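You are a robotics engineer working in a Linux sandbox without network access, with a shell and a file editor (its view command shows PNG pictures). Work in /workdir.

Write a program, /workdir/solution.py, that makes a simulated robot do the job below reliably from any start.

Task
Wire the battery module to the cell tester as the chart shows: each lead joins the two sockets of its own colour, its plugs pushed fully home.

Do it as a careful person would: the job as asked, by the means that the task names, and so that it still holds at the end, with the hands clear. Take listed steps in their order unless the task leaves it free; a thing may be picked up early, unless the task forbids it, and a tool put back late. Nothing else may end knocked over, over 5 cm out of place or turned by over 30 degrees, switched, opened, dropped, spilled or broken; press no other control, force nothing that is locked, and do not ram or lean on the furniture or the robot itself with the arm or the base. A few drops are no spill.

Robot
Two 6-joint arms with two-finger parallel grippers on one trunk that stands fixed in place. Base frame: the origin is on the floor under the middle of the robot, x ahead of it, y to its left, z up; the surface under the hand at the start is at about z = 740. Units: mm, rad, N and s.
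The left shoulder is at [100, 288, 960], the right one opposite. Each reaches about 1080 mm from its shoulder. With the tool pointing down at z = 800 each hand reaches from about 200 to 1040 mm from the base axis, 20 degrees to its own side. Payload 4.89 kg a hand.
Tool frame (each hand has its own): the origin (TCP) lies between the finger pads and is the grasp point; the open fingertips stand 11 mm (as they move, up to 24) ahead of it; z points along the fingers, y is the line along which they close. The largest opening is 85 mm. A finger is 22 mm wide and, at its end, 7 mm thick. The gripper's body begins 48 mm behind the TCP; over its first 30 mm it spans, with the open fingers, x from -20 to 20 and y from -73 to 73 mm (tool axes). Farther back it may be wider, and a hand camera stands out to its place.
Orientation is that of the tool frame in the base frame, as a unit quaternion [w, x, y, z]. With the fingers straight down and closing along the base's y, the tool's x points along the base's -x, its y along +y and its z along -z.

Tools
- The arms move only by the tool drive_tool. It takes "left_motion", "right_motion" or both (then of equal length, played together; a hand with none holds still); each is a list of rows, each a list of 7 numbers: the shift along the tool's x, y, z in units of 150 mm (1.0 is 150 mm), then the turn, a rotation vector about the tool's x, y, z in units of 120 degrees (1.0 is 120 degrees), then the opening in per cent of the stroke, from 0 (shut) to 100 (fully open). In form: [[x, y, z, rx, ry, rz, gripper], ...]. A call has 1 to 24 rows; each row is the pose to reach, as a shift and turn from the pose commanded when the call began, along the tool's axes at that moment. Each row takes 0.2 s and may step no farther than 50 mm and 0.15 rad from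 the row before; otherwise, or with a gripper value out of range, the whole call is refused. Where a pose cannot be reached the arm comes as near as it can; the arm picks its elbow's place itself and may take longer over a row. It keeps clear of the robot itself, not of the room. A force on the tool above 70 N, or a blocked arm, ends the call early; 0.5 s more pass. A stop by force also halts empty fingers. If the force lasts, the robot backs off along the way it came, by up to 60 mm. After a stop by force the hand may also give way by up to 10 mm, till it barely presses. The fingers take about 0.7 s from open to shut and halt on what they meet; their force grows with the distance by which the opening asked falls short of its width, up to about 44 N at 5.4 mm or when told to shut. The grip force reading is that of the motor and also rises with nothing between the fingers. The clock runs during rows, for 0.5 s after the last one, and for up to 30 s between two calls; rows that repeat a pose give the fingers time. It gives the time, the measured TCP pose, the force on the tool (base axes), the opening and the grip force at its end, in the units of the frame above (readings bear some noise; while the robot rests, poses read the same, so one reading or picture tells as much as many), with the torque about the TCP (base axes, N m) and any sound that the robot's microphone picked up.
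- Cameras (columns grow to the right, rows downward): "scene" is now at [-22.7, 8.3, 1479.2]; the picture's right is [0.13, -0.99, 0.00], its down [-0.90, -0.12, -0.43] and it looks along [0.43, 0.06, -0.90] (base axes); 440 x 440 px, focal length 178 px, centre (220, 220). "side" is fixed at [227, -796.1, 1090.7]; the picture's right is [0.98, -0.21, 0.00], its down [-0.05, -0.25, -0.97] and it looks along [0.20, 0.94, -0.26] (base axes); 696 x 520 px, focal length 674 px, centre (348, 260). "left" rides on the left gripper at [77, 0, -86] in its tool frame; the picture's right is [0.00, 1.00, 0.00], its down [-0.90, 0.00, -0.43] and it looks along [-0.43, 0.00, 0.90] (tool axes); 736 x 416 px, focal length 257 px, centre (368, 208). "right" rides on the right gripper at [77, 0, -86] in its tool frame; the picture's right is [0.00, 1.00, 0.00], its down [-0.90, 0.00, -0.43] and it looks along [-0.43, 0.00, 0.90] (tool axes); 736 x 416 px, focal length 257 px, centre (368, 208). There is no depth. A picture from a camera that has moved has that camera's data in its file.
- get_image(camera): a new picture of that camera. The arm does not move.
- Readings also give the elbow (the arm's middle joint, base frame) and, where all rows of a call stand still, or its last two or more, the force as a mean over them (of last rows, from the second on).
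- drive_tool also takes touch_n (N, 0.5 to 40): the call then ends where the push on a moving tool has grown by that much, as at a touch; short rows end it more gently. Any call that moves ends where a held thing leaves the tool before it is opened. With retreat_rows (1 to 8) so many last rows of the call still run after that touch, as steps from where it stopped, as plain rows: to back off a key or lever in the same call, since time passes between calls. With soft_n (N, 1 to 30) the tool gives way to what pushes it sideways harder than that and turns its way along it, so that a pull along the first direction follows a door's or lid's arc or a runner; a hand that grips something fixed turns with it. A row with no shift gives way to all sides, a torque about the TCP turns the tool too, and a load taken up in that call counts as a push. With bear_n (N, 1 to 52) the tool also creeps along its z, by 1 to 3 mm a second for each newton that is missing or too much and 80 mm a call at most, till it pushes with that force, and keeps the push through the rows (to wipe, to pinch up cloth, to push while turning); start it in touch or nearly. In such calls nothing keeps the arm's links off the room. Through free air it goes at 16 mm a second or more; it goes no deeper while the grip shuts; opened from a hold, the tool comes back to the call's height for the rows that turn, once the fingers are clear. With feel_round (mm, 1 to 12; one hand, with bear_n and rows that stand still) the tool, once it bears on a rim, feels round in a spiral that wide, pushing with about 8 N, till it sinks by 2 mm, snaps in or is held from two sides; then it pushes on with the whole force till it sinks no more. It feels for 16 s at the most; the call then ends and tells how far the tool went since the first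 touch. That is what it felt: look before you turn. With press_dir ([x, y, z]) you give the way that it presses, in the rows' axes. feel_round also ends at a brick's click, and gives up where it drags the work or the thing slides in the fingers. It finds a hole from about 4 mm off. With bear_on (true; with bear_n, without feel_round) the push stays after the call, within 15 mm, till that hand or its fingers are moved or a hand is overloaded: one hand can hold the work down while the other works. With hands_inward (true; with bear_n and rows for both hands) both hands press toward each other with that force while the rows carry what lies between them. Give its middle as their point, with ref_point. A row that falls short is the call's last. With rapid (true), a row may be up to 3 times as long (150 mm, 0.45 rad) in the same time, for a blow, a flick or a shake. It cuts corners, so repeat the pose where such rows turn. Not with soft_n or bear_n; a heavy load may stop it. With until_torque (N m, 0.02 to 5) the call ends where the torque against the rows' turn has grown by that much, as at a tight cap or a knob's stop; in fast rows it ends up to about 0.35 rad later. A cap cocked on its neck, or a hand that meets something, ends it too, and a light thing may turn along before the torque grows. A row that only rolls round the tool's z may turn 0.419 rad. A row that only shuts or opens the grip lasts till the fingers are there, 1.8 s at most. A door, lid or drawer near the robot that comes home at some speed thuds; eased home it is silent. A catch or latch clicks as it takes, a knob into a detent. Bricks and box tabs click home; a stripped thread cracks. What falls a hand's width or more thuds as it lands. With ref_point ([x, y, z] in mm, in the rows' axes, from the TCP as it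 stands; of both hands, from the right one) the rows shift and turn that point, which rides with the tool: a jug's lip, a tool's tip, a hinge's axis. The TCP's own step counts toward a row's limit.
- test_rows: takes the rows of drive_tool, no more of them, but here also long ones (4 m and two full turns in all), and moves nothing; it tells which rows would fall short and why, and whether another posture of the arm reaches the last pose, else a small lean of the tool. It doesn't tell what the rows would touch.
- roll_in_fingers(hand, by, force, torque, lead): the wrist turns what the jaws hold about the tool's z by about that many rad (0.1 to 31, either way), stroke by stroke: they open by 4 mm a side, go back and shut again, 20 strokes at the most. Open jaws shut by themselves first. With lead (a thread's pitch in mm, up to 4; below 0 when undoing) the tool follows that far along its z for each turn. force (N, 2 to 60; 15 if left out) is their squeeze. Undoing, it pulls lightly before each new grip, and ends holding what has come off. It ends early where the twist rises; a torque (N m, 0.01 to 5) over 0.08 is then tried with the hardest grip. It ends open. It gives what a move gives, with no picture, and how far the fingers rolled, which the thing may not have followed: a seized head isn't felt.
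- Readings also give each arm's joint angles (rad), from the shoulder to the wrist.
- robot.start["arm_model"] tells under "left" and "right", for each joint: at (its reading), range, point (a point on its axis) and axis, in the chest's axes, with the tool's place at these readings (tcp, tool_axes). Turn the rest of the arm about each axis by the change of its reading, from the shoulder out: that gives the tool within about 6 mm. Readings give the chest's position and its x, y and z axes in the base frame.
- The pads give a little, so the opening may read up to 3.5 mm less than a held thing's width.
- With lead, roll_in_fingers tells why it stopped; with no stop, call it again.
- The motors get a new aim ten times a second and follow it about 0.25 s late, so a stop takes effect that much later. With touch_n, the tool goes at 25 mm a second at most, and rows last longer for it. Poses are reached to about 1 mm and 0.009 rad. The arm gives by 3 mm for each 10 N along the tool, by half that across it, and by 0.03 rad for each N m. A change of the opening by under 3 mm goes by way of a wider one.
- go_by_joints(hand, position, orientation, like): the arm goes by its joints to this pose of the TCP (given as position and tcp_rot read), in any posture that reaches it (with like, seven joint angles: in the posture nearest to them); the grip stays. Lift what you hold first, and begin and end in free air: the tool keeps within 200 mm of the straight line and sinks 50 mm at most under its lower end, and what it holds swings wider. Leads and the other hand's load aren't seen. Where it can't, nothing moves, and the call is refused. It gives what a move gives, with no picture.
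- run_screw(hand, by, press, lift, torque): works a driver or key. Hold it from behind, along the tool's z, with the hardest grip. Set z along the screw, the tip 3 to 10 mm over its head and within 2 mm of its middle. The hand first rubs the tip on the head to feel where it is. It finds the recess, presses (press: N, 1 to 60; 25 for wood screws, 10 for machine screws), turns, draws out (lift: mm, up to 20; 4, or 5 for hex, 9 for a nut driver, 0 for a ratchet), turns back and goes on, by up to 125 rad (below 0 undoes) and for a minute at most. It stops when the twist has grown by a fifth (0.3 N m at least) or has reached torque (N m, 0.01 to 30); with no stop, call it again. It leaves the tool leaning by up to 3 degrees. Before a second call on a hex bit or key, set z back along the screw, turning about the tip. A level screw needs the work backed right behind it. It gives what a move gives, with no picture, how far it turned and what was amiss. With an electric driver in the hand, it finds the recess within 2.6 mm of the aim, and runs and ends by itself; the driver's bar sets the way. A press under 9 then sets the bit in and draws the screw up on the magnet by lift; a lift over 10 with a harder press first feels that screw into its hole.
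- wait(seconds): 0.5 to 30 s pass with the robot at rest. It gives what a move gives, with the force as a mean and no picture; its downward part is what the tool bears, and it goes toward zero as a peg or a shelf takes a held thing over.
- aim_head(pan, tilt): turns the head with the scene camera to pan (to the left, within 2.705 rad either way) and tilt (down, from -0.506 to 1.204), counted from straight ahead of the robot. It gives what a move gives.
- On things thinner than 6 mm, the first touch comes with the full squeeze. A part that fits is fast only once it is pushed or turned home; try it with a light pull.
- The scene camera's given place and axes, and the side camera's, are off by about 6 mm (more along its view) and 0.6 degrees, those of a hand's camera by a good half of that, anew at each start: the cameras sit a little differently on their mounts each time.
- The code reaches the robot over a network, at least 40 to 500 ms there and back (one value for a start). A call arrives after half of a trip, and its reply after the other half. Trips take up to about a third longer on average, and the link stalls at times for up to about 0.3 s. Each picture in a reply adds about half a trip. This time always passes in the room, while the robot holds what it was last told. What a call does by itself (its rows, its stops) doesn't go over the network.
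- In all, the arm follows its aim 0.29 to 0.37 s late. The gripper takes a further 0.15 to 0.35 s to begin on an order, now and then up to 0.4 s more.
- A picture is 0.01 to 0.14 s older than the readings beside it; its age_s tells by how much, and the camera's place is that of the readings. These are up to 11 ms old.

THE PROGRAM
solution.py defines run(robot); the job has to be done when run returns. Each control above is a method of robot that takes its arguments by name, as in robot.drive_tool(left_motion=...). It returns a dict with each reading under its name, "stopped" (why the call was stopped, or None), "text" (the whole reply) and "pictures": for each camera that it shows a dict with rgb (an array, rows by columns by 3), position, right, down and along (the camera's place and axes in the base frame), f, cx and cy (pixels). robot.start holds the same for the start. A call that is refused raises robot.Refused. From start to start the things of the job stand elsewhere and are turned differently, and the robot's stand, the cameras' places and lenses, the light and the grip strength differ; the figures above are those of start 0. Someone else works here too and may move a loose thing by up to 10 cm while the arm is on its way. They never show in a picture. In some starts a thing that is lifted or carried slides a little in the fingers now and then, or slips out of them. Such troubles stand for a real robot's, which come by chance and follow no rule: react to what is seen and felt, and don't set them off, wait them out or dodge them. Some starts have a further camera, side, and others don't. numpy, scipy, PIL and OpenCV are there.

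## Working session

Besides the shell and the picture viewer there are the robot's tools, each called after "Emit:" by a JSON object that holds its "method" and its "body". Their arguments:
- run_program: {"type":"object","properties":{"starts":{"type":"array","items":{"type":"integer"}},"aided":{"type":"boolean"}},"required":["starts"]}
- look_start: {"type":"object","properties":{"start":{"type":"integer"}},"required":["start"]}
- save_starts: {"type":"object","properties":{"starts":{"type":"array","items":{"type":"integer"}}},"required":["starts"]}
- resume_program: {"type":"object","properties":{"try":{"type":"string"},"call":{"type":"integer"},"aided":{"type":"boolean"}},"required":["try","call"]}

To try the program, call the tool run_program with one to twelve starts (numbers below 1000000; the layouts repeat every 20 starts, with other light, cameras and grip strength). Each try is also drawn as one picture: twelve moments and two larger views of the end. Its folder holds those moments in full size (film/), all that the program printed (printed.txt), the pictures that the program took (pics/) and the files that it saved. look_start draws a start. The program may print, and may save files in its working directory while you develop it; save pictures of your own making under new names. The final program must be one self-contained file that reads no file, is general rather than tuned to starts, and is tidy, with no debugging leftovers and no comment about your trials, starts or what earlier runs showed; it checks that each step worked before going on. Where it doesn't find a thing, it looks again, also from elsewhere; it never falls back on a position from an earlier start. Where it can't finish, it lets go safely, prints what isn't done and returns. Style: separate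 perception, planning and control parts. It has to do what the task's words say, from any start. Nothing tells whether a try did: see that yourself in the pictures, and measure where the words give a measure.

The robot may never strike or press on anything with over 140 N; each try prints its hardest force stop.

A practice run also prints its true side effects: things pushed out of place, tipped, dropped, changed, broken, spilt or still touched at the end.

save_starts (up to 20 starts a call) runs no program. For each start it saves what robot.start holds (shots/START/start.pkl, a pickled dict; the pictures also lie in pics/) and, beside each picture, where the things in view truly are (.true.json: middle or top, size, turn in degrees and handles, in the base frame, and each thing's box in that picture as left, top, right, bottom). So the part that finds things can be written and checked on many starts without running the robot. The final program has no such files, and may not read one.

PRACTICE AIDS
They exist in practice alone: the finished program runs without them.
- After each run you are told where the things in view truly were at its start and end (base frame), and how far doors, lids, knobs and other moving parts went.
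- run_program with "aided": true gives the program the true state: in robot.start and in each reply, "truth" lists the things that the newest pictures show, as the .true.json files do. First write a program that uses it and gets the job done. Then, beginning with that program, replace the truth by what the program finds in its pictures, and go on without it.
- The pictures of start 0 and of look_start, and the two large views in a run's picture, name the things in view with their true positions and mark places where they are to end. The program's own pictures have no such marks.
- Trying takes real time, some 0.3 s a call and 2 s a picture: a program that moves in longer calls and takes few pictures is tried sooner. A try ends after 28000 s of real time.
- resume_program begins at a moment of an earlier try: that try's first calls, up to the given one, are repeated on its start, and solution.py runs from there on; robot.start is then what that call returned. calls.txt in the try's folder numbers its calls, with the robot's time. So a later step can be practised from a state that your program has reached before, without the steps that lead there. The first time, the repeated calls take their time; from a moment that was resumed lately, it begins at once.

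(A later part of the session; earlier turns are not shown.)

```bash
cd /workdir; ls runs/013_start1019 runs/013_start1007 | head -40; cut -c1-210 runs/013_start1019/out.txt | grep -v "depth\|  push\|  enter\|  panel\|  slip\|  grip" | head -150
```

```text
runs/013_start1007:
out.txt
pics
printed.txt
rec.pkl
solution.py

runs/013_start1019:
calls.txt
film
film.png
out.txt
pics
printed.txt
rec.pkl
solution.py
[26] calibration 31 [538.6701  31.5244 784.3601   0.0169  -1.2532  -2.4734  -1.15    -0.0025   0.0018   0.0001] 0.098
[39] A step went wrong: the pose is out of reach
[69] calibration 31 [538.9683  31.6245 784.1392   0.0179  -1.7217  -2.9914  -0.7379  -0.0045   0.0044  -0.0005] 0.083
[92] calibration 32 [ 538.6457 -222.602   784.5069   -0.0519   -2.1277    1.9296   -1.8851   -0.007     0.0048    0.0003] 0.104
[102] edge 247
[113]   device moved 1 (-.08 2.5 .00) -.00
[113]   cross yellow green 2.4 96 1.6
[113]   cross black blue 1.3 232 1.5
[113] (yellow green black blue red) (black blue green yellow red)
[124]   device moved 1 (.51 -2.2 .00) -.00
[124] ends yellow (414 -220 747 .32 .03 .04) (455 -325 745 .35 -.00 .04)
[128] pick yellow (415 -220) .32 .03 free (-.84 -.08 1.3) .03 .04 True
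[158] ends yellow (454 -313 746 -.89 -.07 .05)
[162] pick yellow (454 -314) -.89 .03 free (-.73 1.1 2.3) -.05 .04 True
[191] ends green (476 -172 746 -.11 .01 .04) (464 -283 745 -.12 -.03 .06)
[191] pull (476 -172 746) -60.0 True (375 -160 742 -.12 14.0 255 -160 .00) 4
[199]   cable 2.8 (-.15 -.05 1.7)
[214] ends green (359 -163 745 -.05 -.02 .03) (433 -271 745 -.17 .01 .04)
[214] pull (433 -271 745) -.28 True (392 -264 744 -.14 14.0 334 -249 .00) 4
[222]   cable 2.5 (-.03 -.09 1.7)
[237]   device moved 0 (.83 2.0 .00) -.00
[237] ends green (359 -164 745 -.06 -.00 .03) (375 -255 746 -.12 .01 .04)
[241] pick green (359 -164) -.07 .03 free (-.16 .31 .49) .01 .03 True
[270] ends green (380 -248 745 -1.2 .01 .04)
[274] pick green (380 -249) -1.2 .03 free (.17 .24 .44) .02 .04 True
[304]   device moved 1 (.43 3.1 .00) .00
[304] ends black (435 169 745 .13 .01 .03) (458 61.2 744 .14 .02 .04)
[310] pick black (456 59.8) .14 .02 free (2.5 .59 -3.5) .05 .05 True
[339]   device moved 1 (-.55 3.0 .00) .00
[339] ends black (436 159 745 1.1 -.01 .04)
[343] pick black (436 158) 1.1 .05 free (.39 .84 -1.3) .02 .05 True
[373] ends blue (461 13.7 744 -.08 .02 .02) (487 124 744 -.18 -.00 .02)
[373] pull (461 13.7 744) -69.1 True (361 21.0 740 -.11 14.0 257 81.0 .00) 4
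[381]   cable 2.9 (.11 .30 1.5)
[397] ends blue (355 58.3 745 -.19 -.01 .02) (453 122 744 -.21 -.01 .02)
[403] pick blue (354 57.4) -.19 .01 free (.52 .55 .12) -.02 .03 True
[435]   device moved 1 (-.06 3.3 .00) -.00
[435] ends blue (448 101 745 1.1 -.04 .03)
[439] pick blue (448 101) 1.1 .04 free (.15 .33 -.93) -.03 .03 True
[439]   clutter .00 66 16
[439]   clutter 3.5 66 17
[439] pull (448 101 745) 4.7 True None 4
[439] pull (448 101 745) 4.7 False None 4
[439] pull (448 101 745) 4.7 True None 3
[439] A step went wrong: the cable has no free stretch
[450] ends blue (448 101 744 1.1 -.00 .03)
[454] pick blue (448 101) 1.1 .04 free (.25 .69 -1.2) -.02 .03 True
[454]   clutter .00 57 12
[454]   clutter 3.5 57 14
[454] pull (448 101 744) 4.0 True None 4
[454] pull (448 101 744) 4.0 False None 4
[454] pull (448 101 744) 4.0 True None 3
[454] A step went wrong: the cable has no free stretch
[465] ends blue (448 101 744 1.1 -.05 .03)
[469] pick blue (448 101) 1.1 .03 free (.33 .47 -1.1) -.03 .03 True
[469]   clutter .00 59 17
[469]   clutter 3.5 59 21
[469] pull (448 101 744) 3.7 True None 4
[469] pull (448 101 744) 3.7 False None 4
[469] pull (448 101 744) 3.7 True None 3
[469] A step went wrong: the cable has no free stretch
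[480] ends blue (447 101 745 1.1 -.02 .02)
[484] pick blue (448 101) 1.1 .04 free (.22 .54 -.94) -.02 .03 True
[484]   clutter .00 61 18
[484]   clutter 3.5 61 14
[484] pull (447 101 745) 4.6 True None 4
[484] pull (447 101 745) 4.6 False None 4
[484] pull (447 101 745) 4.6 True None 3
[484] A step went wrong: the cable has no free stretch
[495] ends blue (448 101 744 1.1 -.00 .02)
[499] pick blue (448 101) 1.1 .04 free (.20 .47 -1.1) -.01 .03 True
[499]   clutter .00 55 16
[499]   clutter 3.5 55 14
[499] pull (448 101 744) 4.2 True None 4
[499] pull (448 101 744) 4.2 False None 4
[499] pull (448 101 744) 4.2 True None 3
[499] A step went wrong: the cable has no free stretch
[512]   device moved 1 (.96 -3.0 .00) -.00
[512] ends red (462 -135 746 -.07 .02 .05) (468 -23.6 747 -.06 .01 .07)
[512] pull (462 -135 746) -65.3 True (363 -129 741 -.09 14.0 247 -160 .00) 4
[520]   cable 2.5 (.47 -.71 2.4)
[536] ends red (347 -162 746 .03 -.01 .04) (452 -28.8 747 .23 -.02 .05)
[536] pull (452 -28.8 747) -63.8 True (351 -45.7 743 .08 14.0 268 97.2 .00) 4
[544]   cable 2.6 (1.1 .48 2.3)
[560] ends red (362 54.8 745 -.47 -.02 .04) (335 -134 745 -.83 .01 .04)
[564] pick red (361 54.6) -.49 .03 free (.26 .11 -.05) -.00 .04 True
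[593] ends red (335 -136 745 -.81 .02 .04)
[597] pick red (335 -136) -.81 .03 free (.40 -.12 -.17) .03 .04 True
[648]   device moved 1 (-.88 3.8 .00) .00
[648] ends blue (423 79.8 744 1.1 -.02 .02)
[652] pick blue (423 80.5) 1.0 .02 free (.25 .16 -1.1) -.05 .02 True
[652]   clutter .00 45 24
[652]   clutter 3.5 45 23
[652] pull (423 79.8 744) 2.8 True None 4
[652] pull (423 79.8 744) 2.8 False None 4
[652] pull (423 79.8 744) 2.8 True None 4
[652] A step went wrong: the cable has no free stretch
[663] ends blue (423 80.2 746 1.1 -.01 .02)
[667] pick blue (424 80.8) 1.1 .02 free (.09 -.01 -.66) -.03 .02 True
[667]   clutter .00 55 34
[667]   clutter 3.5 55 31
[667] pull (423 80.2 746) 5.1 True None 4
[667] pull (423 80.2 746) 5.1 False None 4
[667] pull (423 80.2 746) 5.1 True None 4
[667] A step went wrong: the cable has no free stretch
[678] ends blue (424 80.5 744 1.1 -.05 .02)
[682] pick blue (424 80.6) 1.1 .02 free (.23 .10 -.96) -.04 .02 True
[682]   clutter .00 38 33
[682]   clutter 3.5 38 34
[682] pull (424 80.5 744) 5.8 True None 4
[682] pull (424 80.5 744) 5.8 False None 4
[682] pull (424 80.5 744) 5.8 True None 4
[682] A step went wrong: the cable has no free stretch
[693] ends blue (423 80.3 745 1.1 -.08 .02)
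[697] pick blue (424 80.7) 1.1 .02 free (.08 -.12 -.59) -.06 .02 True
[697]   clutter .00 49 33
[697]   clutter 3.5 49 33
[697] pull (423 80.3 745) 4.8 True None 4
[697] pull (423 80.3 745) 4.8 False None 4
[697] pull (423 80.3 745) 4.8 True None 4
[697] A step went wrong: the cable has no free stretch
[708] ends blue (423 80.5 745 1.1 -.07 .02)
[712] pick blue (423 80.8) 1.1 .01 free (.15 -.04 -.59) -.05 .02 True
[712]   clutter .00 42 32
[712]   clutter 3.5 42 27
[712] pull (423 80.5 745) 5.5 True None 4
[712] pull (423 80.5 745) 5.5 False None 4
[712] pull (423 80.5 745) 5.5 True None 4
[712] A step went wrong: the cable has no free stretch
[745]   device moved 1 (-.21 3.1 .00) -.00
[745] ends blue (423 80.4 745 1.1 -.06 .02)
[749] pick blue (423 80.8) 1.1 .02 free (.10 -.17 -.35) -.06 .02 True
[749]   clutter .00 47 29
[749]   clutter 3.5 47 31
[749] pull (423 80.4 745) 4.8 True None 4
[749] pull (423 80.4 745) 4.8 False None 4
[749] pull (423 80.4 745) 4.8 True None 4
[749] A step went wrong: the cable has no free stretch
[760] ends blue (423 80.4 745 1.1 -.02 .02)
[764] pick blue (424 80.8) 1.0 .02 free (-.02 -.07 -.64) -.03 .02 True
[764]   clutter .00 45 21
[764]   clutter 3.5 45 23
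[764] pull (423 80.4 745) 4.7 True None 4
[764] pull (423 80.4 745) 4.7 False None 4
[764] pull (423 80.4 745) 4.7 True None 4
[764] A step went wrong: the cable has no free stretch
[775] ends blue (424 80.6 744 1.1 -.07 .02)
[779] pick blue (423 80.7) 1.0 .02 free (.23 .15 -1.1) -.06 .02 True
[779]   clutter .00 55 26
[779]   clutter 3.5 55 25
```

```bash
cd /workdir; cat dev/m.py; cat dev/common.py; ls runs/013_start1019/pics | sed -n 1,200p | tr '\n' ' ' | head -c 3000
```

```text
# m.py cols run:call ... : montage over several runs
exec(open('/workdir/dev/common.py').read())
ims=[];Rs={}
for a in sys.argv[2:]:
    r,i=a.split(':'); R=Rs.setdefault(r,None) or Run(r); Rs[r]=R; v=R.view(int(i)); im=v.rgb[::-1,::-1].copy(); cv2.putText(im,f'{r} {v.i}',(5,18),0,.55,(255,0,255),2); ims.append(im)
save(ims,int(sys.argv[1]))
import re,pickle,time,sys,glob,json
for _f in (1,2,3,4): exec(compile(open(f'/workdir/src/p{_f}.py').read(),f'src/p{_f}.py','exec'))
np.set_printoptions(suppress=True,linewidth=200,legacy="1.25")
PIN = turned_part((14, 1.8), (27, 2.0), (32, 1.5), (PIN_TIP, 0.7))
def draw(im,v,plug,col=(255,0,255),s=1):
    for part in (BODY,RELIEF,PIN):
        h=cv2.convexHull(((v.project(plug.centre+part@plug.axes.T)+.5)*s-.5).astype(np.float32))
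        cv2.polylines(im,[np.round(h*16).astype(np.int32)],True,col,1,cv2.LINE_AA,4)
class Run:
    def __init__(s,d):
        d=glob.glob('/workdir/runs/'+d)[0] if not d.startswith('/') else d
        s.start,s.rec=pickle.load(open(d+'/rec.pkl','rb')); s.M={}; s.panels=[]
        s.log=open(d+'/out.txt').read()
        cal=[np.array(re.search(r'calibration \d+ \[(.*)\]',l)[1].split(),float) for l in open(d+'/out.txt') if 'calibration' in l]
        for side,c,o in zip(('left','right'),cal[-2:],(('black','blue','green','yellow','red'),('black','red','blue','green','yellow'))):
            s.M[side]=c[4:]; s.panels.append(Panel(c[:3],c[3],o))
        s.P=[i+1 for i,r in enumerate(s.rec) if r[0]=='get_image']; s.bench=np.mean([p.centre[2] for p in s.panels])-45
    def view(s,i):
        i=max(k for k in s.P if k<=i)
        side,p=list(s.rec[i-1][2]['pictures'].items())[0]; rd=s.rec[i-2][2]; q=list(rd[side+'_tcp_rot'])
        v=View(p,s.M[side]); v.rgb=p['rgb']; v.tcp=np.array(rd[side+'_position']); v.tool=Rotation.from_quat(q[1:]+q[:1]).as_matrix(); v.gap=rd[side+'_finger_gap']; v.i=i
        v.hide_gripper(v.tcp,v.tool,v.gap); return v
    def survey(s,i,n=3):
        vs=[s.view(k) for k in [k for k in s.P if k<=i][-n:]]
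        if not hasattr(s,'edge'):
            c=int(re.search(r'\[(\d+)\] \(\w+ \w+ \w+ \w+ \w+\)',s.log)[1]); s.setup=c
            s.edge=front_edge([s.view(k) for k in [k for k in s.P if k<=c][-6:]],np.mean([p.centre for p in s.panels],0))
        return Survey(vs,[track_panel(vs,p) or p for p in s.panels],s.bench,s.edge)
RGB={'black':(255,255,255),'blue':(0,255,255),'green':(160,255,0),'yellow':(255,150,0),'red':(255,0,200)}
def save(ims,cols,name='a'):
    while len(ims)%cols: ims.append(0*ims[0])
    cv2.imwrite(f'/workdir/dev/{name}.png',np.vstack([np.hstack(ims[r:r+cols]) for r in range(0,len(ims),cols)])[...,::-1])
000_left.json 000_left.png 000_right.json 000_right.png 000_scene.json 000_scene.png 000_side.json 000_side.png 006_left.json 006_left.png 009_left.json 009_left.png 013_left.json 013_left.png 016_left.json 016_left.png 020_left.json 020_left.png 023_left.json 023_left.png 027_left.json 027_left.png 030_left.json 030_left.png 037_right.json 037_right.png 040_right.json 040_right.png 044_right.json 044_right.png 061_left.json 061_left.png 065_left.json 065_left.png 068_left.json 068_left.png 072_left.json 072_left.png 075_left.json 075_left.png 079_left.json 079_left.png 082_left.json 082_left.png 089_right.json 089_right.png 092_right.json 092_right.png 096_right.json 096_right.png 099_right.json 099_right.png 1003_left.json 1003_left.png 1009_right.json 1009_right.png 1014_right.json 1014_right.png 1018_right.json 1018_right.png 1022_right.json 1022_right.png 1025_right.json 1025_right.png 103_right.json 103_right.png 106_right.json 106_right.png 110_right.json 110_right.png 114_right.json 114_right.png 118_right.json 118_right.png 121_right.json 121_right.png 127_left.json 127_left.png 130_left.json 130_left.png 134_left.json 134_left.png 140_right.json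 140_right.png 144_right.json 144_right.png 147_right.json 147_right.png 152_right.json 152_right.png 160_right.json 160_right.png 163_right.json 163_right.png 173_right.json 173_right.png 179_right.json 179_right.png 182_right.json 182_right.png 185_right.json 185_right.png 190_right.json 190_right.png 198_right.json 198_right.png 201_right.json 201_right.png 210_right.json 210_right.png 215_right.json 215_right.png 218_right.json 218_right.png 221_right.json 221_right.png 226_right.json 226_right.png 240_right.json 240_right.png 243_right.json 243_right.png 247_right.json 247_right.png 251_right.json 251_right.png 265_right.json 265_right.png 268_right.json 268_right.png 271_right.json 271_right.png 276_right.json 276_right.png 284_right.json 284_right.png 287_right.json 287_right.png 295_right.json 295_right.png 301_right.json 301_right.png 304_right.json 304_right.png 307_right.json 307_right.png 311_right.json 311_right.png 319_right.json 319_right.png 322_right.json 322_right.png 330_right.json 330_right.png 337_left.json 337_left.png 340_left.json 340_left.png 343_left.json 343_left.png 350_right.json 350_right.png 357_right.json 357_right.png 361_right.json 361_right.png 369_right.json 369_right.png 374_left.json 374_left.png 377_left.json 377_left.png 381_left.json 381_left.png 385_left.json 385_left.png 392_left.json 392_left.png 396_left.json 396_left.png 405_left.json 405_left.png 410_left.json 410_left.png 413_left.json 413_left.png 416_left.json 416_left.png 421_left.json 421_left.png 435_left.json 435_left.png 439_left.json 439_left.png 442_left.json 442_left.png 448_right.json 448_right.png 457_right.json 457_right.png 
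```

```bash
cd /workdir; python3 dev/m.py 2 013_start1019:110 013_start1019:304 013_start1019:339 013_start1019:373 013_start1019:397 013_start1019:435
```

```text
(no output)
```

View /workdir/dev/a.png

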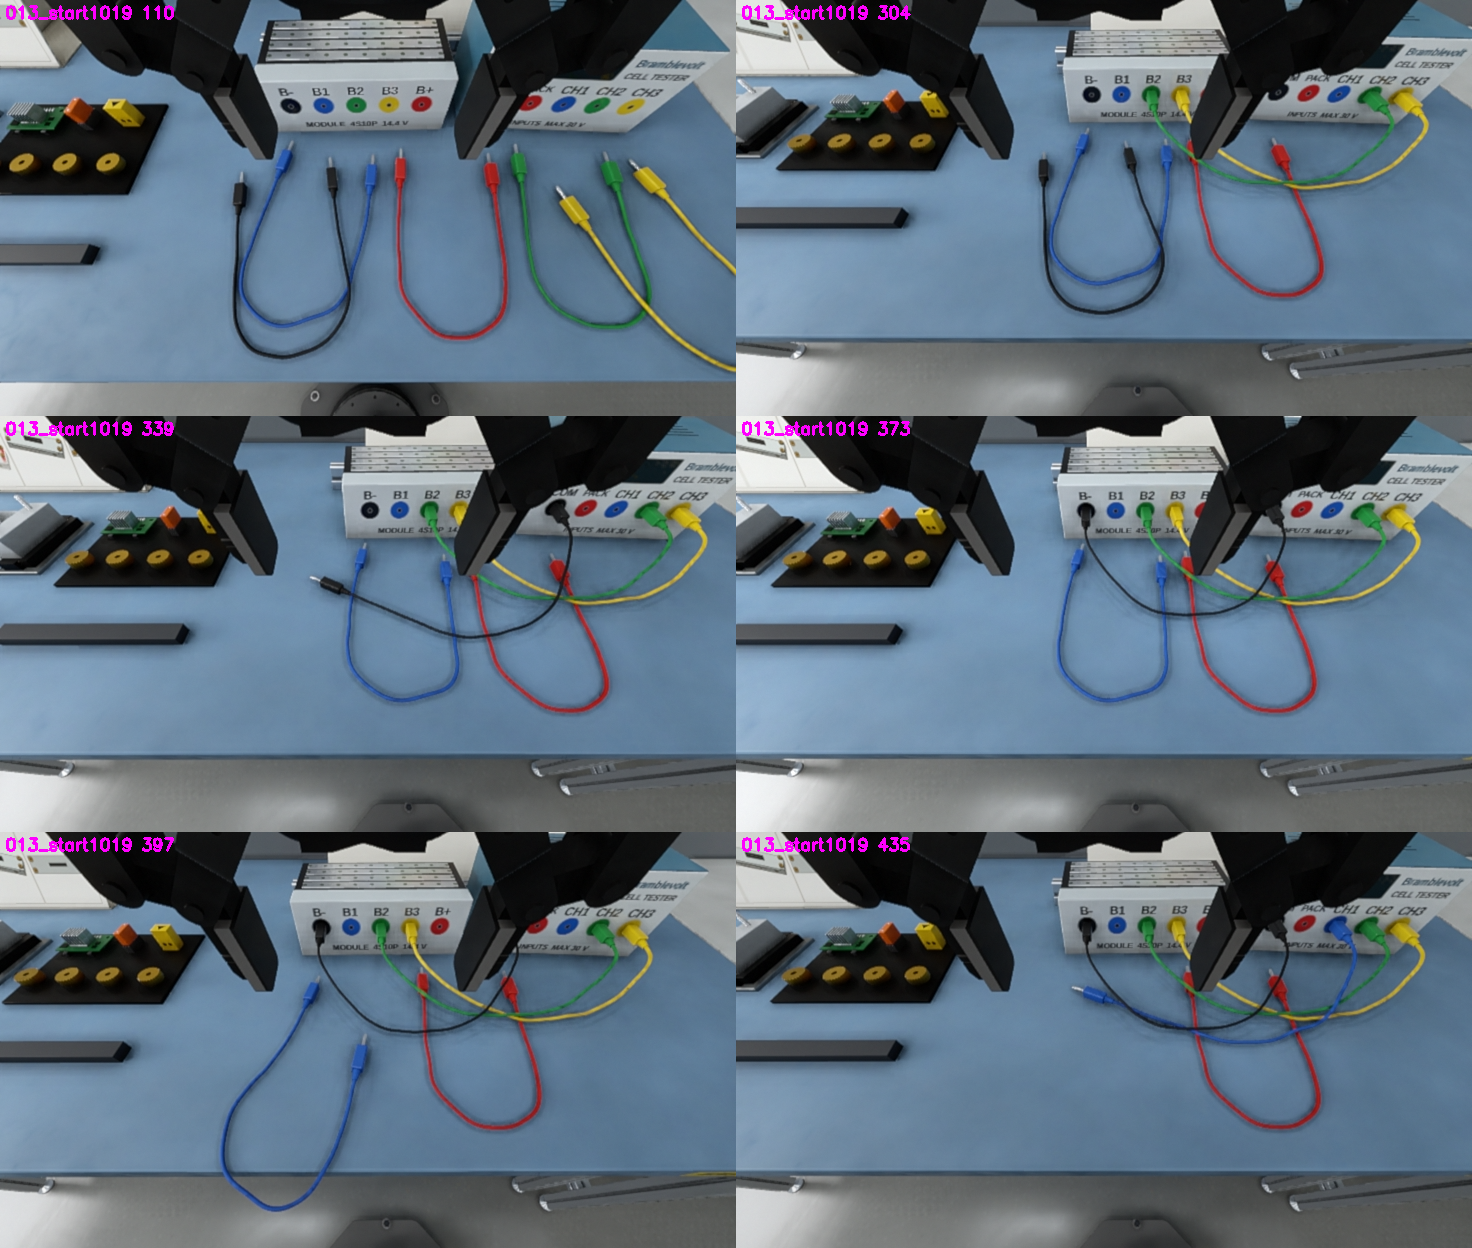

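```bash
cd /workdir; cut -c1-170 runs/013_start1015/out.txt | grep -v "depth\|  push\|  enter\|  panel\|  slip\|  grip\|device moved" | head -190
```

```text
[26] calibration 31 [524.4332 131.6751 783.7928   0.0358   2.9384  -1.2929  -0.3795   0.0017   0.0027   0.0012] 0.069
[49] calibration 31 [ 540.3787 -123.4973  784.9047   -0.0561   -0.9435   -0.3577    1.7976    0.0013    0.0046   -0.0076] 0.07
[59] edge 246
[70]   cross black blue .75 48 2.1
[70] (green black blue yellow red) (black blue green yellow red)
[79] ends green (406 -102 746 -.08 .02 .04) (415 9.5 746 -.05 .01 .04)
[83] pick green (415 9.2) -.06 .03 free (-.77 .11 1.0) .03 .04 True
[112] ends green (408 -102 745 -.43 .04 .04)
[118] pick green (408 -104) -.42 .03 free (-.64 1.1 .63) .02 .08 True
[149] ends black (378 266 745 .01 .04 .03) (377 152 744 .01 .01 .04)
[153] pick black (376 152) .01 .03 free (1.7 -.08 -2.5) .02 .04 True
[183] ends black (368 252 744 1.2 -.01 .04)
[187] pick black (367 251) 1.2 .05 free (.61 1.4 -2.1) .03 .05 True
[216] ends blue (465 217 745 .09 .04 .03) (464 104 744 .24 -.03 .09)
[216] pull (465 217 745) 5.8 True (405 210 742 .18 14.0 303 183 .00) 4
[224]   cable 2.9 (.40 -.52 1.6)
[239] ends blue (363 197 744 .18 .00 .02) (464 105 744 .22 .01 .06)
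[239] pull (464 105 744) -67.5 True None 4
[239] pull (464 105 744) -67.5 False None 4
[239] pull (464 105 744) -67.5 True (352 82.0 741 .31 14.0 269 225 .00) 2
[247]   cable .00 (.42 .17 5.2)
[247] A step went wrong: the fingers missed the cable
[259] ends blue (363 196 744 .18 .03 .02) (464 105 743 .18 -.03 .09)
[259] pull (464 105 743) -67.7 True None 4
[259] pull (464 105 743) -67.7 False None 4
[259] pull (464 105 743) -67.7 True (337 71.2 741 .42 14.0 255 214 .00) 2
[267]   cable .00 (.58 -.65 5.0)
[267] A step went wrong: the fingers missed the cable
[279] ends blue (363 197 745 .18 .01 .02) (462 105 744 .13 -.01 .07)
[279] pull (462 105 744) -69.6 True None 4
[279] pull (462 105 744) -69.6 False None 4
[279] pull (462 105 744) -69.6 True (320 65.3 742 .25 14.0 237 -77.5 .00) 2
[287]   cable .00 (-.57 .15 4.7)
[287] A step went wrong: the fingers missed the cable
[302] ends blue (363 197 744 .20 .01 .02) (462 105 744 .12 -.00 .06)
[302] pull (462 105 744) -69.4 True (272 70.3 740 -.23 14.0 241 186 .00) 4
[310]   cable 2.9 (.72 -.76 1.6)
[326] ends blue (422 123 745 -.40 .02 .02) (370 207 744 -.61 -.01 .03)
[326] pull (422 123 745) -40.6 True (359 146 742 -.28 14.0 285 220 .00) 4
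[334]   cable 2.4 (.45 -.43 1.8)
[349] ends blue (350 200 746 -.33 .09 .05) (360 203 757 -3.1 .75 .26) (364 204 744 .12 -.20 .29)
[349] pull (360 203 757) 17.1 True (371 218 737 -.62 14.0 363 247 .00) 4
[357]   cable .00 (.64 -.84 13.3)
[357] A step went wrong: the fingers missed the cable
[369] ends blue (349 200 745 -.31 .03 .03)
[369]   guess (222 328 740 2.4)
[378] ends blue (350 200 745 -.31 .04 .03)
[378]   guess (220 330 739 2.2)
[378] pull (220 330 739) 210 True (306 277 740 -.81 14.0 436 242 .00) 4
[386]   cable 1.9 (.31 -.12 2.7)
[402] ends blue (354 179 744 -.84 .04 .02) (473 157 744 -1.2 .04 .03)
[402] pull (473 157 744) -54.1 True (443 229 740 -1.1 14.0 358 314 .10) 4
[410]   cable 2.3 (.49 .66 2.6)
[425] ends blue (355 177 744 -.90 .01 .02) (401 249 744 -.94 -.00 .03)
[429] pick blue (354 178) -.90 .02 free (.54 -.41 -.63) .02 .02 True
[463] ends blue (415 211 745 1.3 -.01 .03)
[467] pick blue (416 210) 1.3 .02 free (.46 1.1 -1.7) -.00 .03 True
[467]   clutter .00 0 18
[467]   clutter 3.5 0 12
[467] pull (415 211 745) 23.8 True (404 194 758 -1.3 14.0 361 152 .34) 4
[477]   cable .10 (.07 .08 3.6)
[477] A step went wrong: the fingers missed the cable
[489] ends blue (415 211 744 1.3 .02 .03)
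[493] pick blue (416 209) 1.3 .02 free (.46 1.2 -1.8) .00 .03 True
[493]   clutter .00 0 16
[493]   clutter 3.5 0 15
[493] pull (415 211 744) 23.5 True None 4
[493] pull (415 211 744) 23.5 False None 4
[493] pull (415 211 744) 23.5 True None 2
[493] A step went wrong: the cable has no free stretch
[504] ends blue (416 211 743 1.3 -.00 .03)
[508] pick blue (416 210) 1.3 .02 free (.48 .96 -1.7) .01 .03 True
[508]   clutter .00 0 17
[508]   clutter 3.5 0 9
[508] pull (416 211 743) 23.1 True None 4
[508] pull (416 211 743) 23.1 False None 4
[508] pull (416 211 743) 23.1 True None 2
[508] A step went wrong: the cable has no free stretch
[519] ends blue (416 211 744 1.3 -.02 .03)
[523] pick blue (416 210) 1.3 .03 free (.54 1.0 -1.8) .00 .03 True
[523]   clutter .00 0 18
[523]   clutter 3.5 0 15
[523] pull (416 211 744) 23.7 True None 4
[523] pull (416 211 744) 23.7 False None 4
[523] pull (416 211 744) 23.7 True None 2
[523] A step went wrong: the cable has no free stretch
[536] ends yellow (465 -254 746 .04 .02 .05) (459 -142 747 .05 .05 .05)
[536] pull (459 -142 747) -5.8 True (417 -144 744 .04 14.0 365 -174 .00) 4
[544]   cable 2.4 (.63 -.39 1.8)
[559] ends yellow (408 -173 746 .03 .05 .05) (466 -255 745 .05 .03 .05)
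[563] pick yellow (408 -173) .03 .03 free (-.75 .22 .88) .06 .04 True
[583] ! again 17.6 16.4
[603] ends yellow (459 -226 746 -1.1 -.03 .05) (412 58.6 756 .92 -.11 .18)
[607] pick yellow (459 -227) -1.1 .03 free (-.18 .76 1.3) .02 .05 True
[637] ends red (434 -46.7 745 .03 .03 .05) (415 72.7 746 .25 .04 .05)
[637] pull (434 -46.7 745) -40.7 True (369 -49.5 743 .08 14.0 278 -102 .00) 4
[645]   cable 2.6 (.70 1.0 2.7)
[660] ends red (343 -98.1 745 .01 -.02 .03) (415 72.5 746 .26 .02 .05)
[660] pull (415 72.5 746) -35.7 True (339 54.2 741 .19 14.0 271 171 .00) 4
[670]   cable 2.0 (1.3 .69 2.6)
[686] ends red (348 160 744 -.14 -.04 .04) (338 -84.2 744 -.81 .03 .04)
[690] pick red (348 159) -.16 .04 free (-.20 .13 -.49) -.00 .05 True
[718] ends red (338 -84.9 745 -.81 .03 .04)
[722] pick red (337 -84.5) -.81 .03 free (.52 -.44 -.91) .05 .04 True
[774] ends blue (410 202 744 1.3 -.03 .03)
[778] pick blue (410 201) 1.3 .03 free (.54 .84 -1.6) -.00 .03 True
[778]   clutter .00 0 18
[778]   clutter 3.5 0 16
[778] pull (410 202 744) 21.6 True (371 -2.8 743 -1.2 68.7 406 -133 .00) 4
[789]   cable 2.8 (-.52 .26 1.4)
[807] ends blue (402 -56.9 747 2.2 .29 .13)
[811] pick blue (402 -57.8) 2.2 .05 free (-.57 1.1 -.74) .24 .09 False
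[811]   clutter .00 68 68
[811]   clutter 3.5 68 56
[811] pull (402 -56.9 747) -45.9 True None 4
[811] pull (402 -56.9 747) -45.9 False None 4
[811] pull (402 -56.9 747) -45.9 True None 4
[811] A step went wrong: the cable has no free stretch
[822] ends blue (399 -55.5 750 2.1 .09 .09)
[826] pick blue (401 -55.8) 2.2 .03 free (-.25 .60 -.16) .14 .06 False
[826]   clutter .00 58 68
[826]   clutter 3.5 58 60
[826] pull (399 -55.5 750) -43.1 True (384 -89.7 799 -.36 12.4 306 -44.7 .00) 4
[836]   cable 1.9 (-.16 -.33 .78)
[838] A step went wrong: stopped in row 11 (right hand): the force on the tool changed by as much as was asked; the commanded pose now lies on the row's line, as far alon
[865] Not done: the work was given up (stopped in row 3 (right hand): the force on the tool changed by as much as was asked; the commanded pose now lies on the row's line
[865] real 1388 cpu 117
```

```bash
cd /workdir; python3 dev/m.py 2 013_start1015:70 013_start1015:239 013_start1015:349 013_start1015:425 013_start1015:463 013_start1015:467 013_start1015:774 013_start1015:807
```

```text
(no output)
```

View /workdir/dev/a.png

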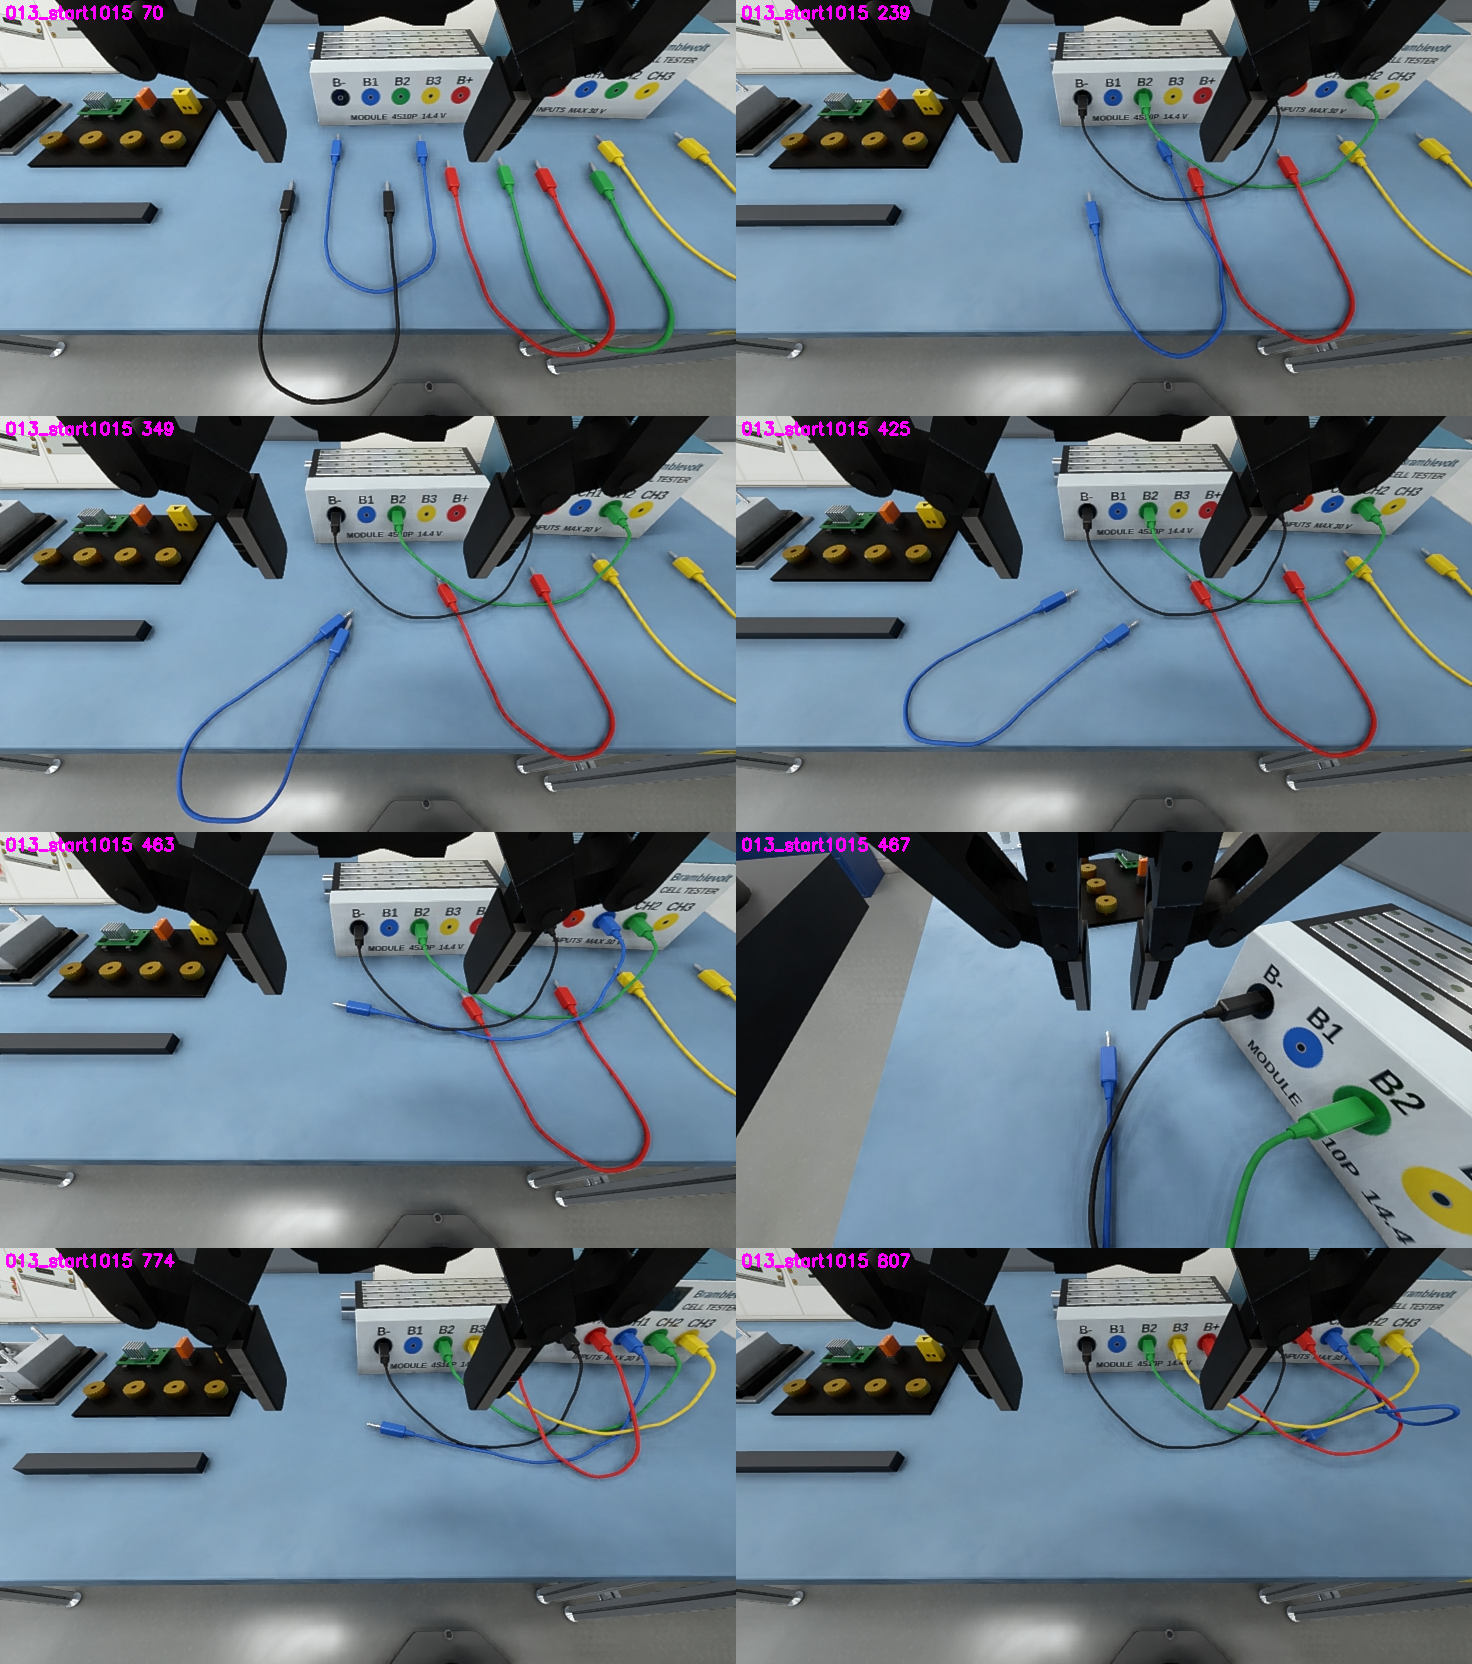

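```bash
cd /workdir; cut -c1-150 runs/013_start1013/out.txt | grep -v "depth\|  push\|  enter\|  panel\|  slip\|  grip\|device moved" | sed -n '3,62p;100,130p'; echo; cut -c1-150 runs/013_start1007/out.txt | grep -v "depth\|  push\|  enter\|  panel\|  slip\|  grip\|device moved" | sed -n '3,85p'
```

```text
[68] edge 348
[79]   cross black blue .71 64 2.3
[79] (green black blue yellow red) (black blue green yellow red)
[88] ends green (577 -132 746 -.26 .04 .05) (607 -24.0 746 -.26 .02 .05)
[92] pick green (606 -23.7) -.26 .03 free (.39 .06 -.27) .04 .04 True
[92]   clutter .00 92 0
[92]   clutter 3.5 92 0
[92] pull (607 -24.0 746) inf True (567 -13.1 743 -.25 14.0 538 -5.4 .00) 4
[102]   cable 2.5 (-.26 .44 1.2)
[117] ends green (578 -16.1 745 -.27 .03 .04) (578 -132 746 -.26 .04 .05)
[121] pick green (578 -15.7) -.27 .03 free (.81 -.04 -.86) .02 .03 True
[151] ends green (576 -118 745 -1.1 -.01 .05) (561 177 762 .60 -.06 .30)
[157] pick green (575 -117) -1.1 .03 free (.40 -.39 -.24) .01 .04 True
[186] ends black (576 305 744 -.05 .04 .04) (570 193 745 -.05 .06 .05)
[190] pick black (570 193) -.06 .03 free (-.13 -.17 .13) .05 .04 True
[190]   clutter .00 281 101
[190]   clutter 3.5 281 101
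[190] pull (570 193 745) 12.4 True (529 196 744 -.09 14.0 503 211 .00) 4
[200]   cable 3.6 (-.22 .17 1.4)
[215] ends black (544 206 745 -.07 .07 .04) (576 305 745 -.06 .06 .05)
[219] pick black (544 207) -.08 .02 free (-.33 -.15 .40) .06 .04 True
[249] ends black (576 300 745 .61 .01 .05)
[253] pick black (575 300) .60 .03 free (-.50 -.45 .95) .03 .04 True
[282] ends blue (545 253 744 .07 .01 .02) (547 141 744 .02 .03 .03)
[282] pull (545 253 744) 7.1 True (502 250 743 .03 14.0 442 250 .00) 4
[290]   cable 2.7 (-.58 .96 2.4)
[305] ends blue (487 252 744 .01 .00 .02) (547 141 744 .02 .03 .03)
[305] pull (547 141 744) -47.3 True (474 140 741 .01 14.0 372 113 .00) 4
[312]   cable 3.0 (-.37 -.70 1.2)
[327] ends blue (447 117 744 .07 -.04 .01) (487 251 744 .12 .02 .02)
[331] pick blue (446 117) .08 .02 free (.63 -.05 -1.1) -.01 .02 True
[361] ends blue (478 244 744 1.3 -.01 .03)
[365] pick blue (477 243) 1.3 .05 free (.34 .73 -.73) -.00 .04 True
[394] ends yellow (455 -286 745 -.49 -.01 .03) (507 -186 745 -.48 -.01 .04)
[400] pick yellow (507 -187) -.49 .03 free (-.50 .57 .98) .04 .04 True
[430] ends yellow (468 -162 745 -1.6 .01 .04)
[434] pick yellow (467 -163) -1.6 .04 free (.16 .24 .57) .02 .04 True
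[463] ends red (510 77.6 745 .13 .02 .04) (543 210 751 1.5 -.21 .06)
[463] pull (510 77.6 745) -7.7 True (469 71.8 743 .14 14.0 411 56.3 .00) 4
[471]   cable 2.7 (.23 -.12 1.6)
[486] ends red (457 56.0 745 -.03 -.01 .03) (543 210 752 1.5 -.20 .07)
[486] pull (543 210 752) 1.6 True (485 151 761 -.02 14.0 440 151 .00) 4
[493]   cable 2.1 (-.42 -.27 -.09)
[508] ends red (459 53.9 744 -.09 -.03 .04) (544 160 749 .17 -.17 .05)
[508] pull (544 160 749) -19.7 True (490 155 753 -.11 14.0 415 155 .00) 4
[515]   cable 2.0 (-.13 -.34 .33)
[517] A step went wrong: stopped in row 8 (left hand): the force on the tool changed by as much as was asked; the commanded pose now lies on the row's
[529] ends red (460 54.1 745 -.12 -.01 .04) (537 146 753 -.13 .10 .04)
[529] pull (537 146 753) -19.4 True (472 157 745 -.30 14.0 419 210 .00) 4
[537]   cable 2.5 (-.03 -.04 2.3)
[539] A step went wrong: stopped in row 7 (left hand): the force on the tool changed by as much as was asked; the commanded pose now lies on the row's
[551] ends red (460 53.8 745 -.15 -.00 .04) (536 145 753 -.32 .08 .04)
[551] pull (536 145 753) -18.5 True (462 170 743 -.37 14.0 397 208 .00) 4
[559]   cable 2.7 (-.13 .08 1.4)
[561] A step went wrong: stopped in row 7 (left hand): the force on the tool changed by as much as was asked; the commanded pose now lies on the row's
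[573] ends red (460 53.7 745 -.20 -.00 .04) (536 144 754 -.33 .07 .04)
[573] pull (536 144 754) -20.0 True (448 178 742 -.39 14.0 370 223 .00) 4
[581]   cable 2.9 (-.16 .28 1.3)
[583] A step went wrong: stopped in row 7 (left hand): the force on the tool changed by as much as was asked; the commanded pose now lies on the row's
[595] ends red (461 53.4 745 -.27 -.01 .04) (535 145 753 -.34 .06 .04)
[838]   cable 2.7 (-.05 .47 2.3)
[840] A step went wrong: stopped in row 7 (left hand): the force on the tool changed by as much as was asked; the commanded pose now lies on the row's
[852] ends red (462 53.5 744 -.45 -.01 .04) (538 146 753 -.33 .04 .04)
[852] pull (538 146 753) -25.6 True (443 187 741 -.44 14.0 369 261 .00) 4
[860]   cable 2.5 (.11 .25 1.3)
[862] A step went wrong: stopped in row 8 (left hand): the force on the tool changed by as much as was asked; the commanded pose now lies on the row's
[894] ends red (462 53.6 745 -.45 -.00 .04) (517 161 750 -.39 .01 .04)
[894] pull (517 161 750) 2.8 True (479 177 749 -.42 14.0 419 177 .00) 4
[901]   cable 1.4 (-.50 .23 -.09)
[916] ends red (458 161 744 -.39 -.02 .04) (462 53.5 745 -.45 -.01 .04)
[920] pick red (461 53.9) -.45 .03 free (.48 -.23 -.64) .02 .03 True
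[950] ends red (478 157 744 1.1 -.02 .04)
[954] pick red (477 157) 1.1 .03 free (.30 .14 .10) -.01 .04 True
[1003] panels (646 188 784 .00) (658 -67.6 785 -.01)
[1005] All five leads are wired.
[1005] real 1409 cpu 136

[59] edge 298
[70] (green blue yellow black red) (black blue green yellow red)
[81] ends green (426 -152 746 -.05 -.00 .04) (431 -39.9 745 -.04 -.00 .04)
[87] pick green (431 -38.7) -.04 .03 free (1.3 -.20 -1.8) .03 .05 True
[116] ends green (423 -147 745 -.80 .00 .04)
[120] pick green (424 -147) -.81 .03 free (-.08 .14 .06) .04 .04 True
[148] ends blue (529 -23.3 744 -.06 .04 .02) (535 88.4 746 -.07 .04 .04)
[148] pull (529 -23.3 744) -61.9 True (437 -18.2 741 -.06 14.0 321 12.9 .00) 4
[156]   cable 2.9 (-.51 .08 2.0)
[171] ends blue (413 -2.7 745 -.09 -.06 .03) (532 88.0 746 -.01 .02 .03)
[171] pull (532 88.0 746) 1.9 True (482 89.7 743 -.10 14.0 407 89.7 .00) 4
[181]   cable 2.3 (1.2 -.08 2.1)
[196] ends blue (456 85.3 744 -.09 -.01 .02) (414 -1.7 743 -.09 -.04 .03)
[202] pick blue (413 -2.8) -.09 .02 free (1.7 .35 -3.3) .00 .04 True
[202]   clutter .00 0 17
[202]   clutter 3.5 0 8
[202] pull (414 -1.7 743) 53.5 True (357 2.9 742 -.07 14.0 357 -27.1 .00) 4
[212]   cable 2.3 (.26 .68 2.0)
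[227] ends blue (455 84.2 745 -.12 .01 .02) (413 -31.6 744 -.10 -.11 .03)
[231] pick blue (413 -31.4) -.08 .03 free (.24 -.18 -.87) -.07 .03 True
[231]   clutter .00 0 1
[259] ends blue (460 81.5 744 .92 -.01 .02)
[265] pick blue (460 82.5) .92 .03 free (-.29 -.87 .69) .00 .03 True
[296] ends yellow (512 -315 745 -.09 .02 .05) (521 -204 746 -.09 .03 .06)
[296] pull (521 -204 746) 9.1 True (479 -200 744 -.11 14.0 440 -223 .00) 4
[304]   cable 2.5 (-.02 -.47 3.0)
[319] ends yellow (483 -227 745 -.12 .01 .05) (512 -316 744 -.09 .01 .05)
[323] pick yellow (483 -227) -.13 .03 free (-.05 .12 .16) .03 .04 True
[354] ends yellow (505 -272 745 -1.2 -.00 .05)
[358] pick yellow (505 -271) -1.2 .03 free (.20 -.02 .18) .03 .05 True
[389] ends black (503 313 744 -.16 -.00 .04) (482 203 745 -.18 .04 .05)
[393] pick black (482 203) -.18 .02 free (-.06 -.06 .01) .06 .04 True
[426] ends black (493 229 744 1.3 .02 .04)
[430] pick black (492 228) 1.3 .04 free (.37 .52 -.62) .03 .05 True
[460] ends red (461 23.4 746 2.1 .03 .05) (595 -48.3 746 .39 .04 .06)
[460] pull (461 23.4 746) -18.8 True None 4
[460] pull (461 23.4 746) -18.8 False None 4
[460] pull (461 23.4 746) -18.8 True None 4
[460] A step went wrong: the cable has no free stretch
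[469] ends red (461 23.7 745 2.0 -.03 .05) (596 -48.2 745 .39 .05 .05)
[469] pull (461 23.7 745) -19.3 True (498 -84.1 741 .52 69.7 420 -129 .00) 4
[479]   cable 2.5 (-.09 .01 1.8)
[481] A step went wrong: stopped in row 10 (right hand): the force on the tool changed by as much as was asked; the commanded pose now lies on the row
[493] ends red (587 -39.9 746 .26 .08 .06) (461 2.0 748 2.0 -.18 .07)
[493] pull (587 -39.9 746) -14.7 True (469 -41.8 784 -.11 27.2 280 -92.2 .00) 4
[500]   cable .00 (1.1 -.45 -.15)
[500] A step went wrong: the fingers missed the cable
[512] ends red (588 -40.2 746 .24 .01 .06) (461 1.9 748 1.9 -.37 .07)
[512] pull (588 -40.2 746) -13.9 True (540 -49.7 747 .09 64.4 352 -100 .00) 4
[520]   cable 1.9 (.89 .38 1.8)
[536] ends red (445 -65.0 746 -.68 .05 .05) (474 7.4 750 1.4 .08 .24)
[536] pull (445 -65.0 746) 1.4 True (412 -39.5 745 -.61 14.0 367 -39.5 .00) 4
[544]   cable 1.2 (.83 .53 2.0)
[559] ends red (400 -67.4 745 -.75 .01 .05) (474 7.6 749 1.3 .11 .15) (469 -15.7 743 1.5 -.05 .30)
[559] pull (474 7.6 749) -38.3 True (412 -7.6 753 -.35 14.0 338 66.7 .00) 4
[566]   cable 2.0 (-.11 -1.3 .69)
[581] ends red (361 -2.2 746 -.90 -.08 .05) (485 37.2 746 .94 -.02 .11)
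[581] pull (485 37.2 746) -41.2 True (410 33.1 771 -.57 14.0 325 118 .00) 4
[588]   cable 1.6 (.04 .51 .24)
[603] ends red (321 67.4 747 -1.0 .07 .05) (530 38.8 744 .78 .02 .07)
[603] pull (530 38.8 744) -67.3 True (402 37.6 787 -.81 14.0 312 194 .00) 4
[612]   cable 2.1 (-1.5 -1.1 -.68)
[628] ends red (424 88.4 745 -.28 .02 .05)
[628]   guess (359 90.4 799 -2.9)
[637] ends red (423 88.7 745 -.27 .02 .05)
[637]   guess (304 107 806 -1.3)
[637] pull (304 107 806) 145 True (318 117 748 -.60 14.0 409 65.0 .00) 4
[645]   cable 2.0 (-1.0 -.17 .99)
[660] ends red
[660]   guess None
[669] ends red
[669]   guess None
[678] ends red
[678]   guess None
[689] ends red
[689]   guess None
[689] A step went wrong: a plug wasn't found
[700] ends red
[700]   guess None
[709] ends red
[709]   guess None
[718] ends red
[718]   guess None
```

```bash
cd /workdir; python3 dev/m.py 2 013_start1007:70 013_start1007:116 013_start1007:460 013_start1007:536 013_start1007:581 013_start1007:603 013_start1007:637 013_start1007:660
```

```text
(no output)
```

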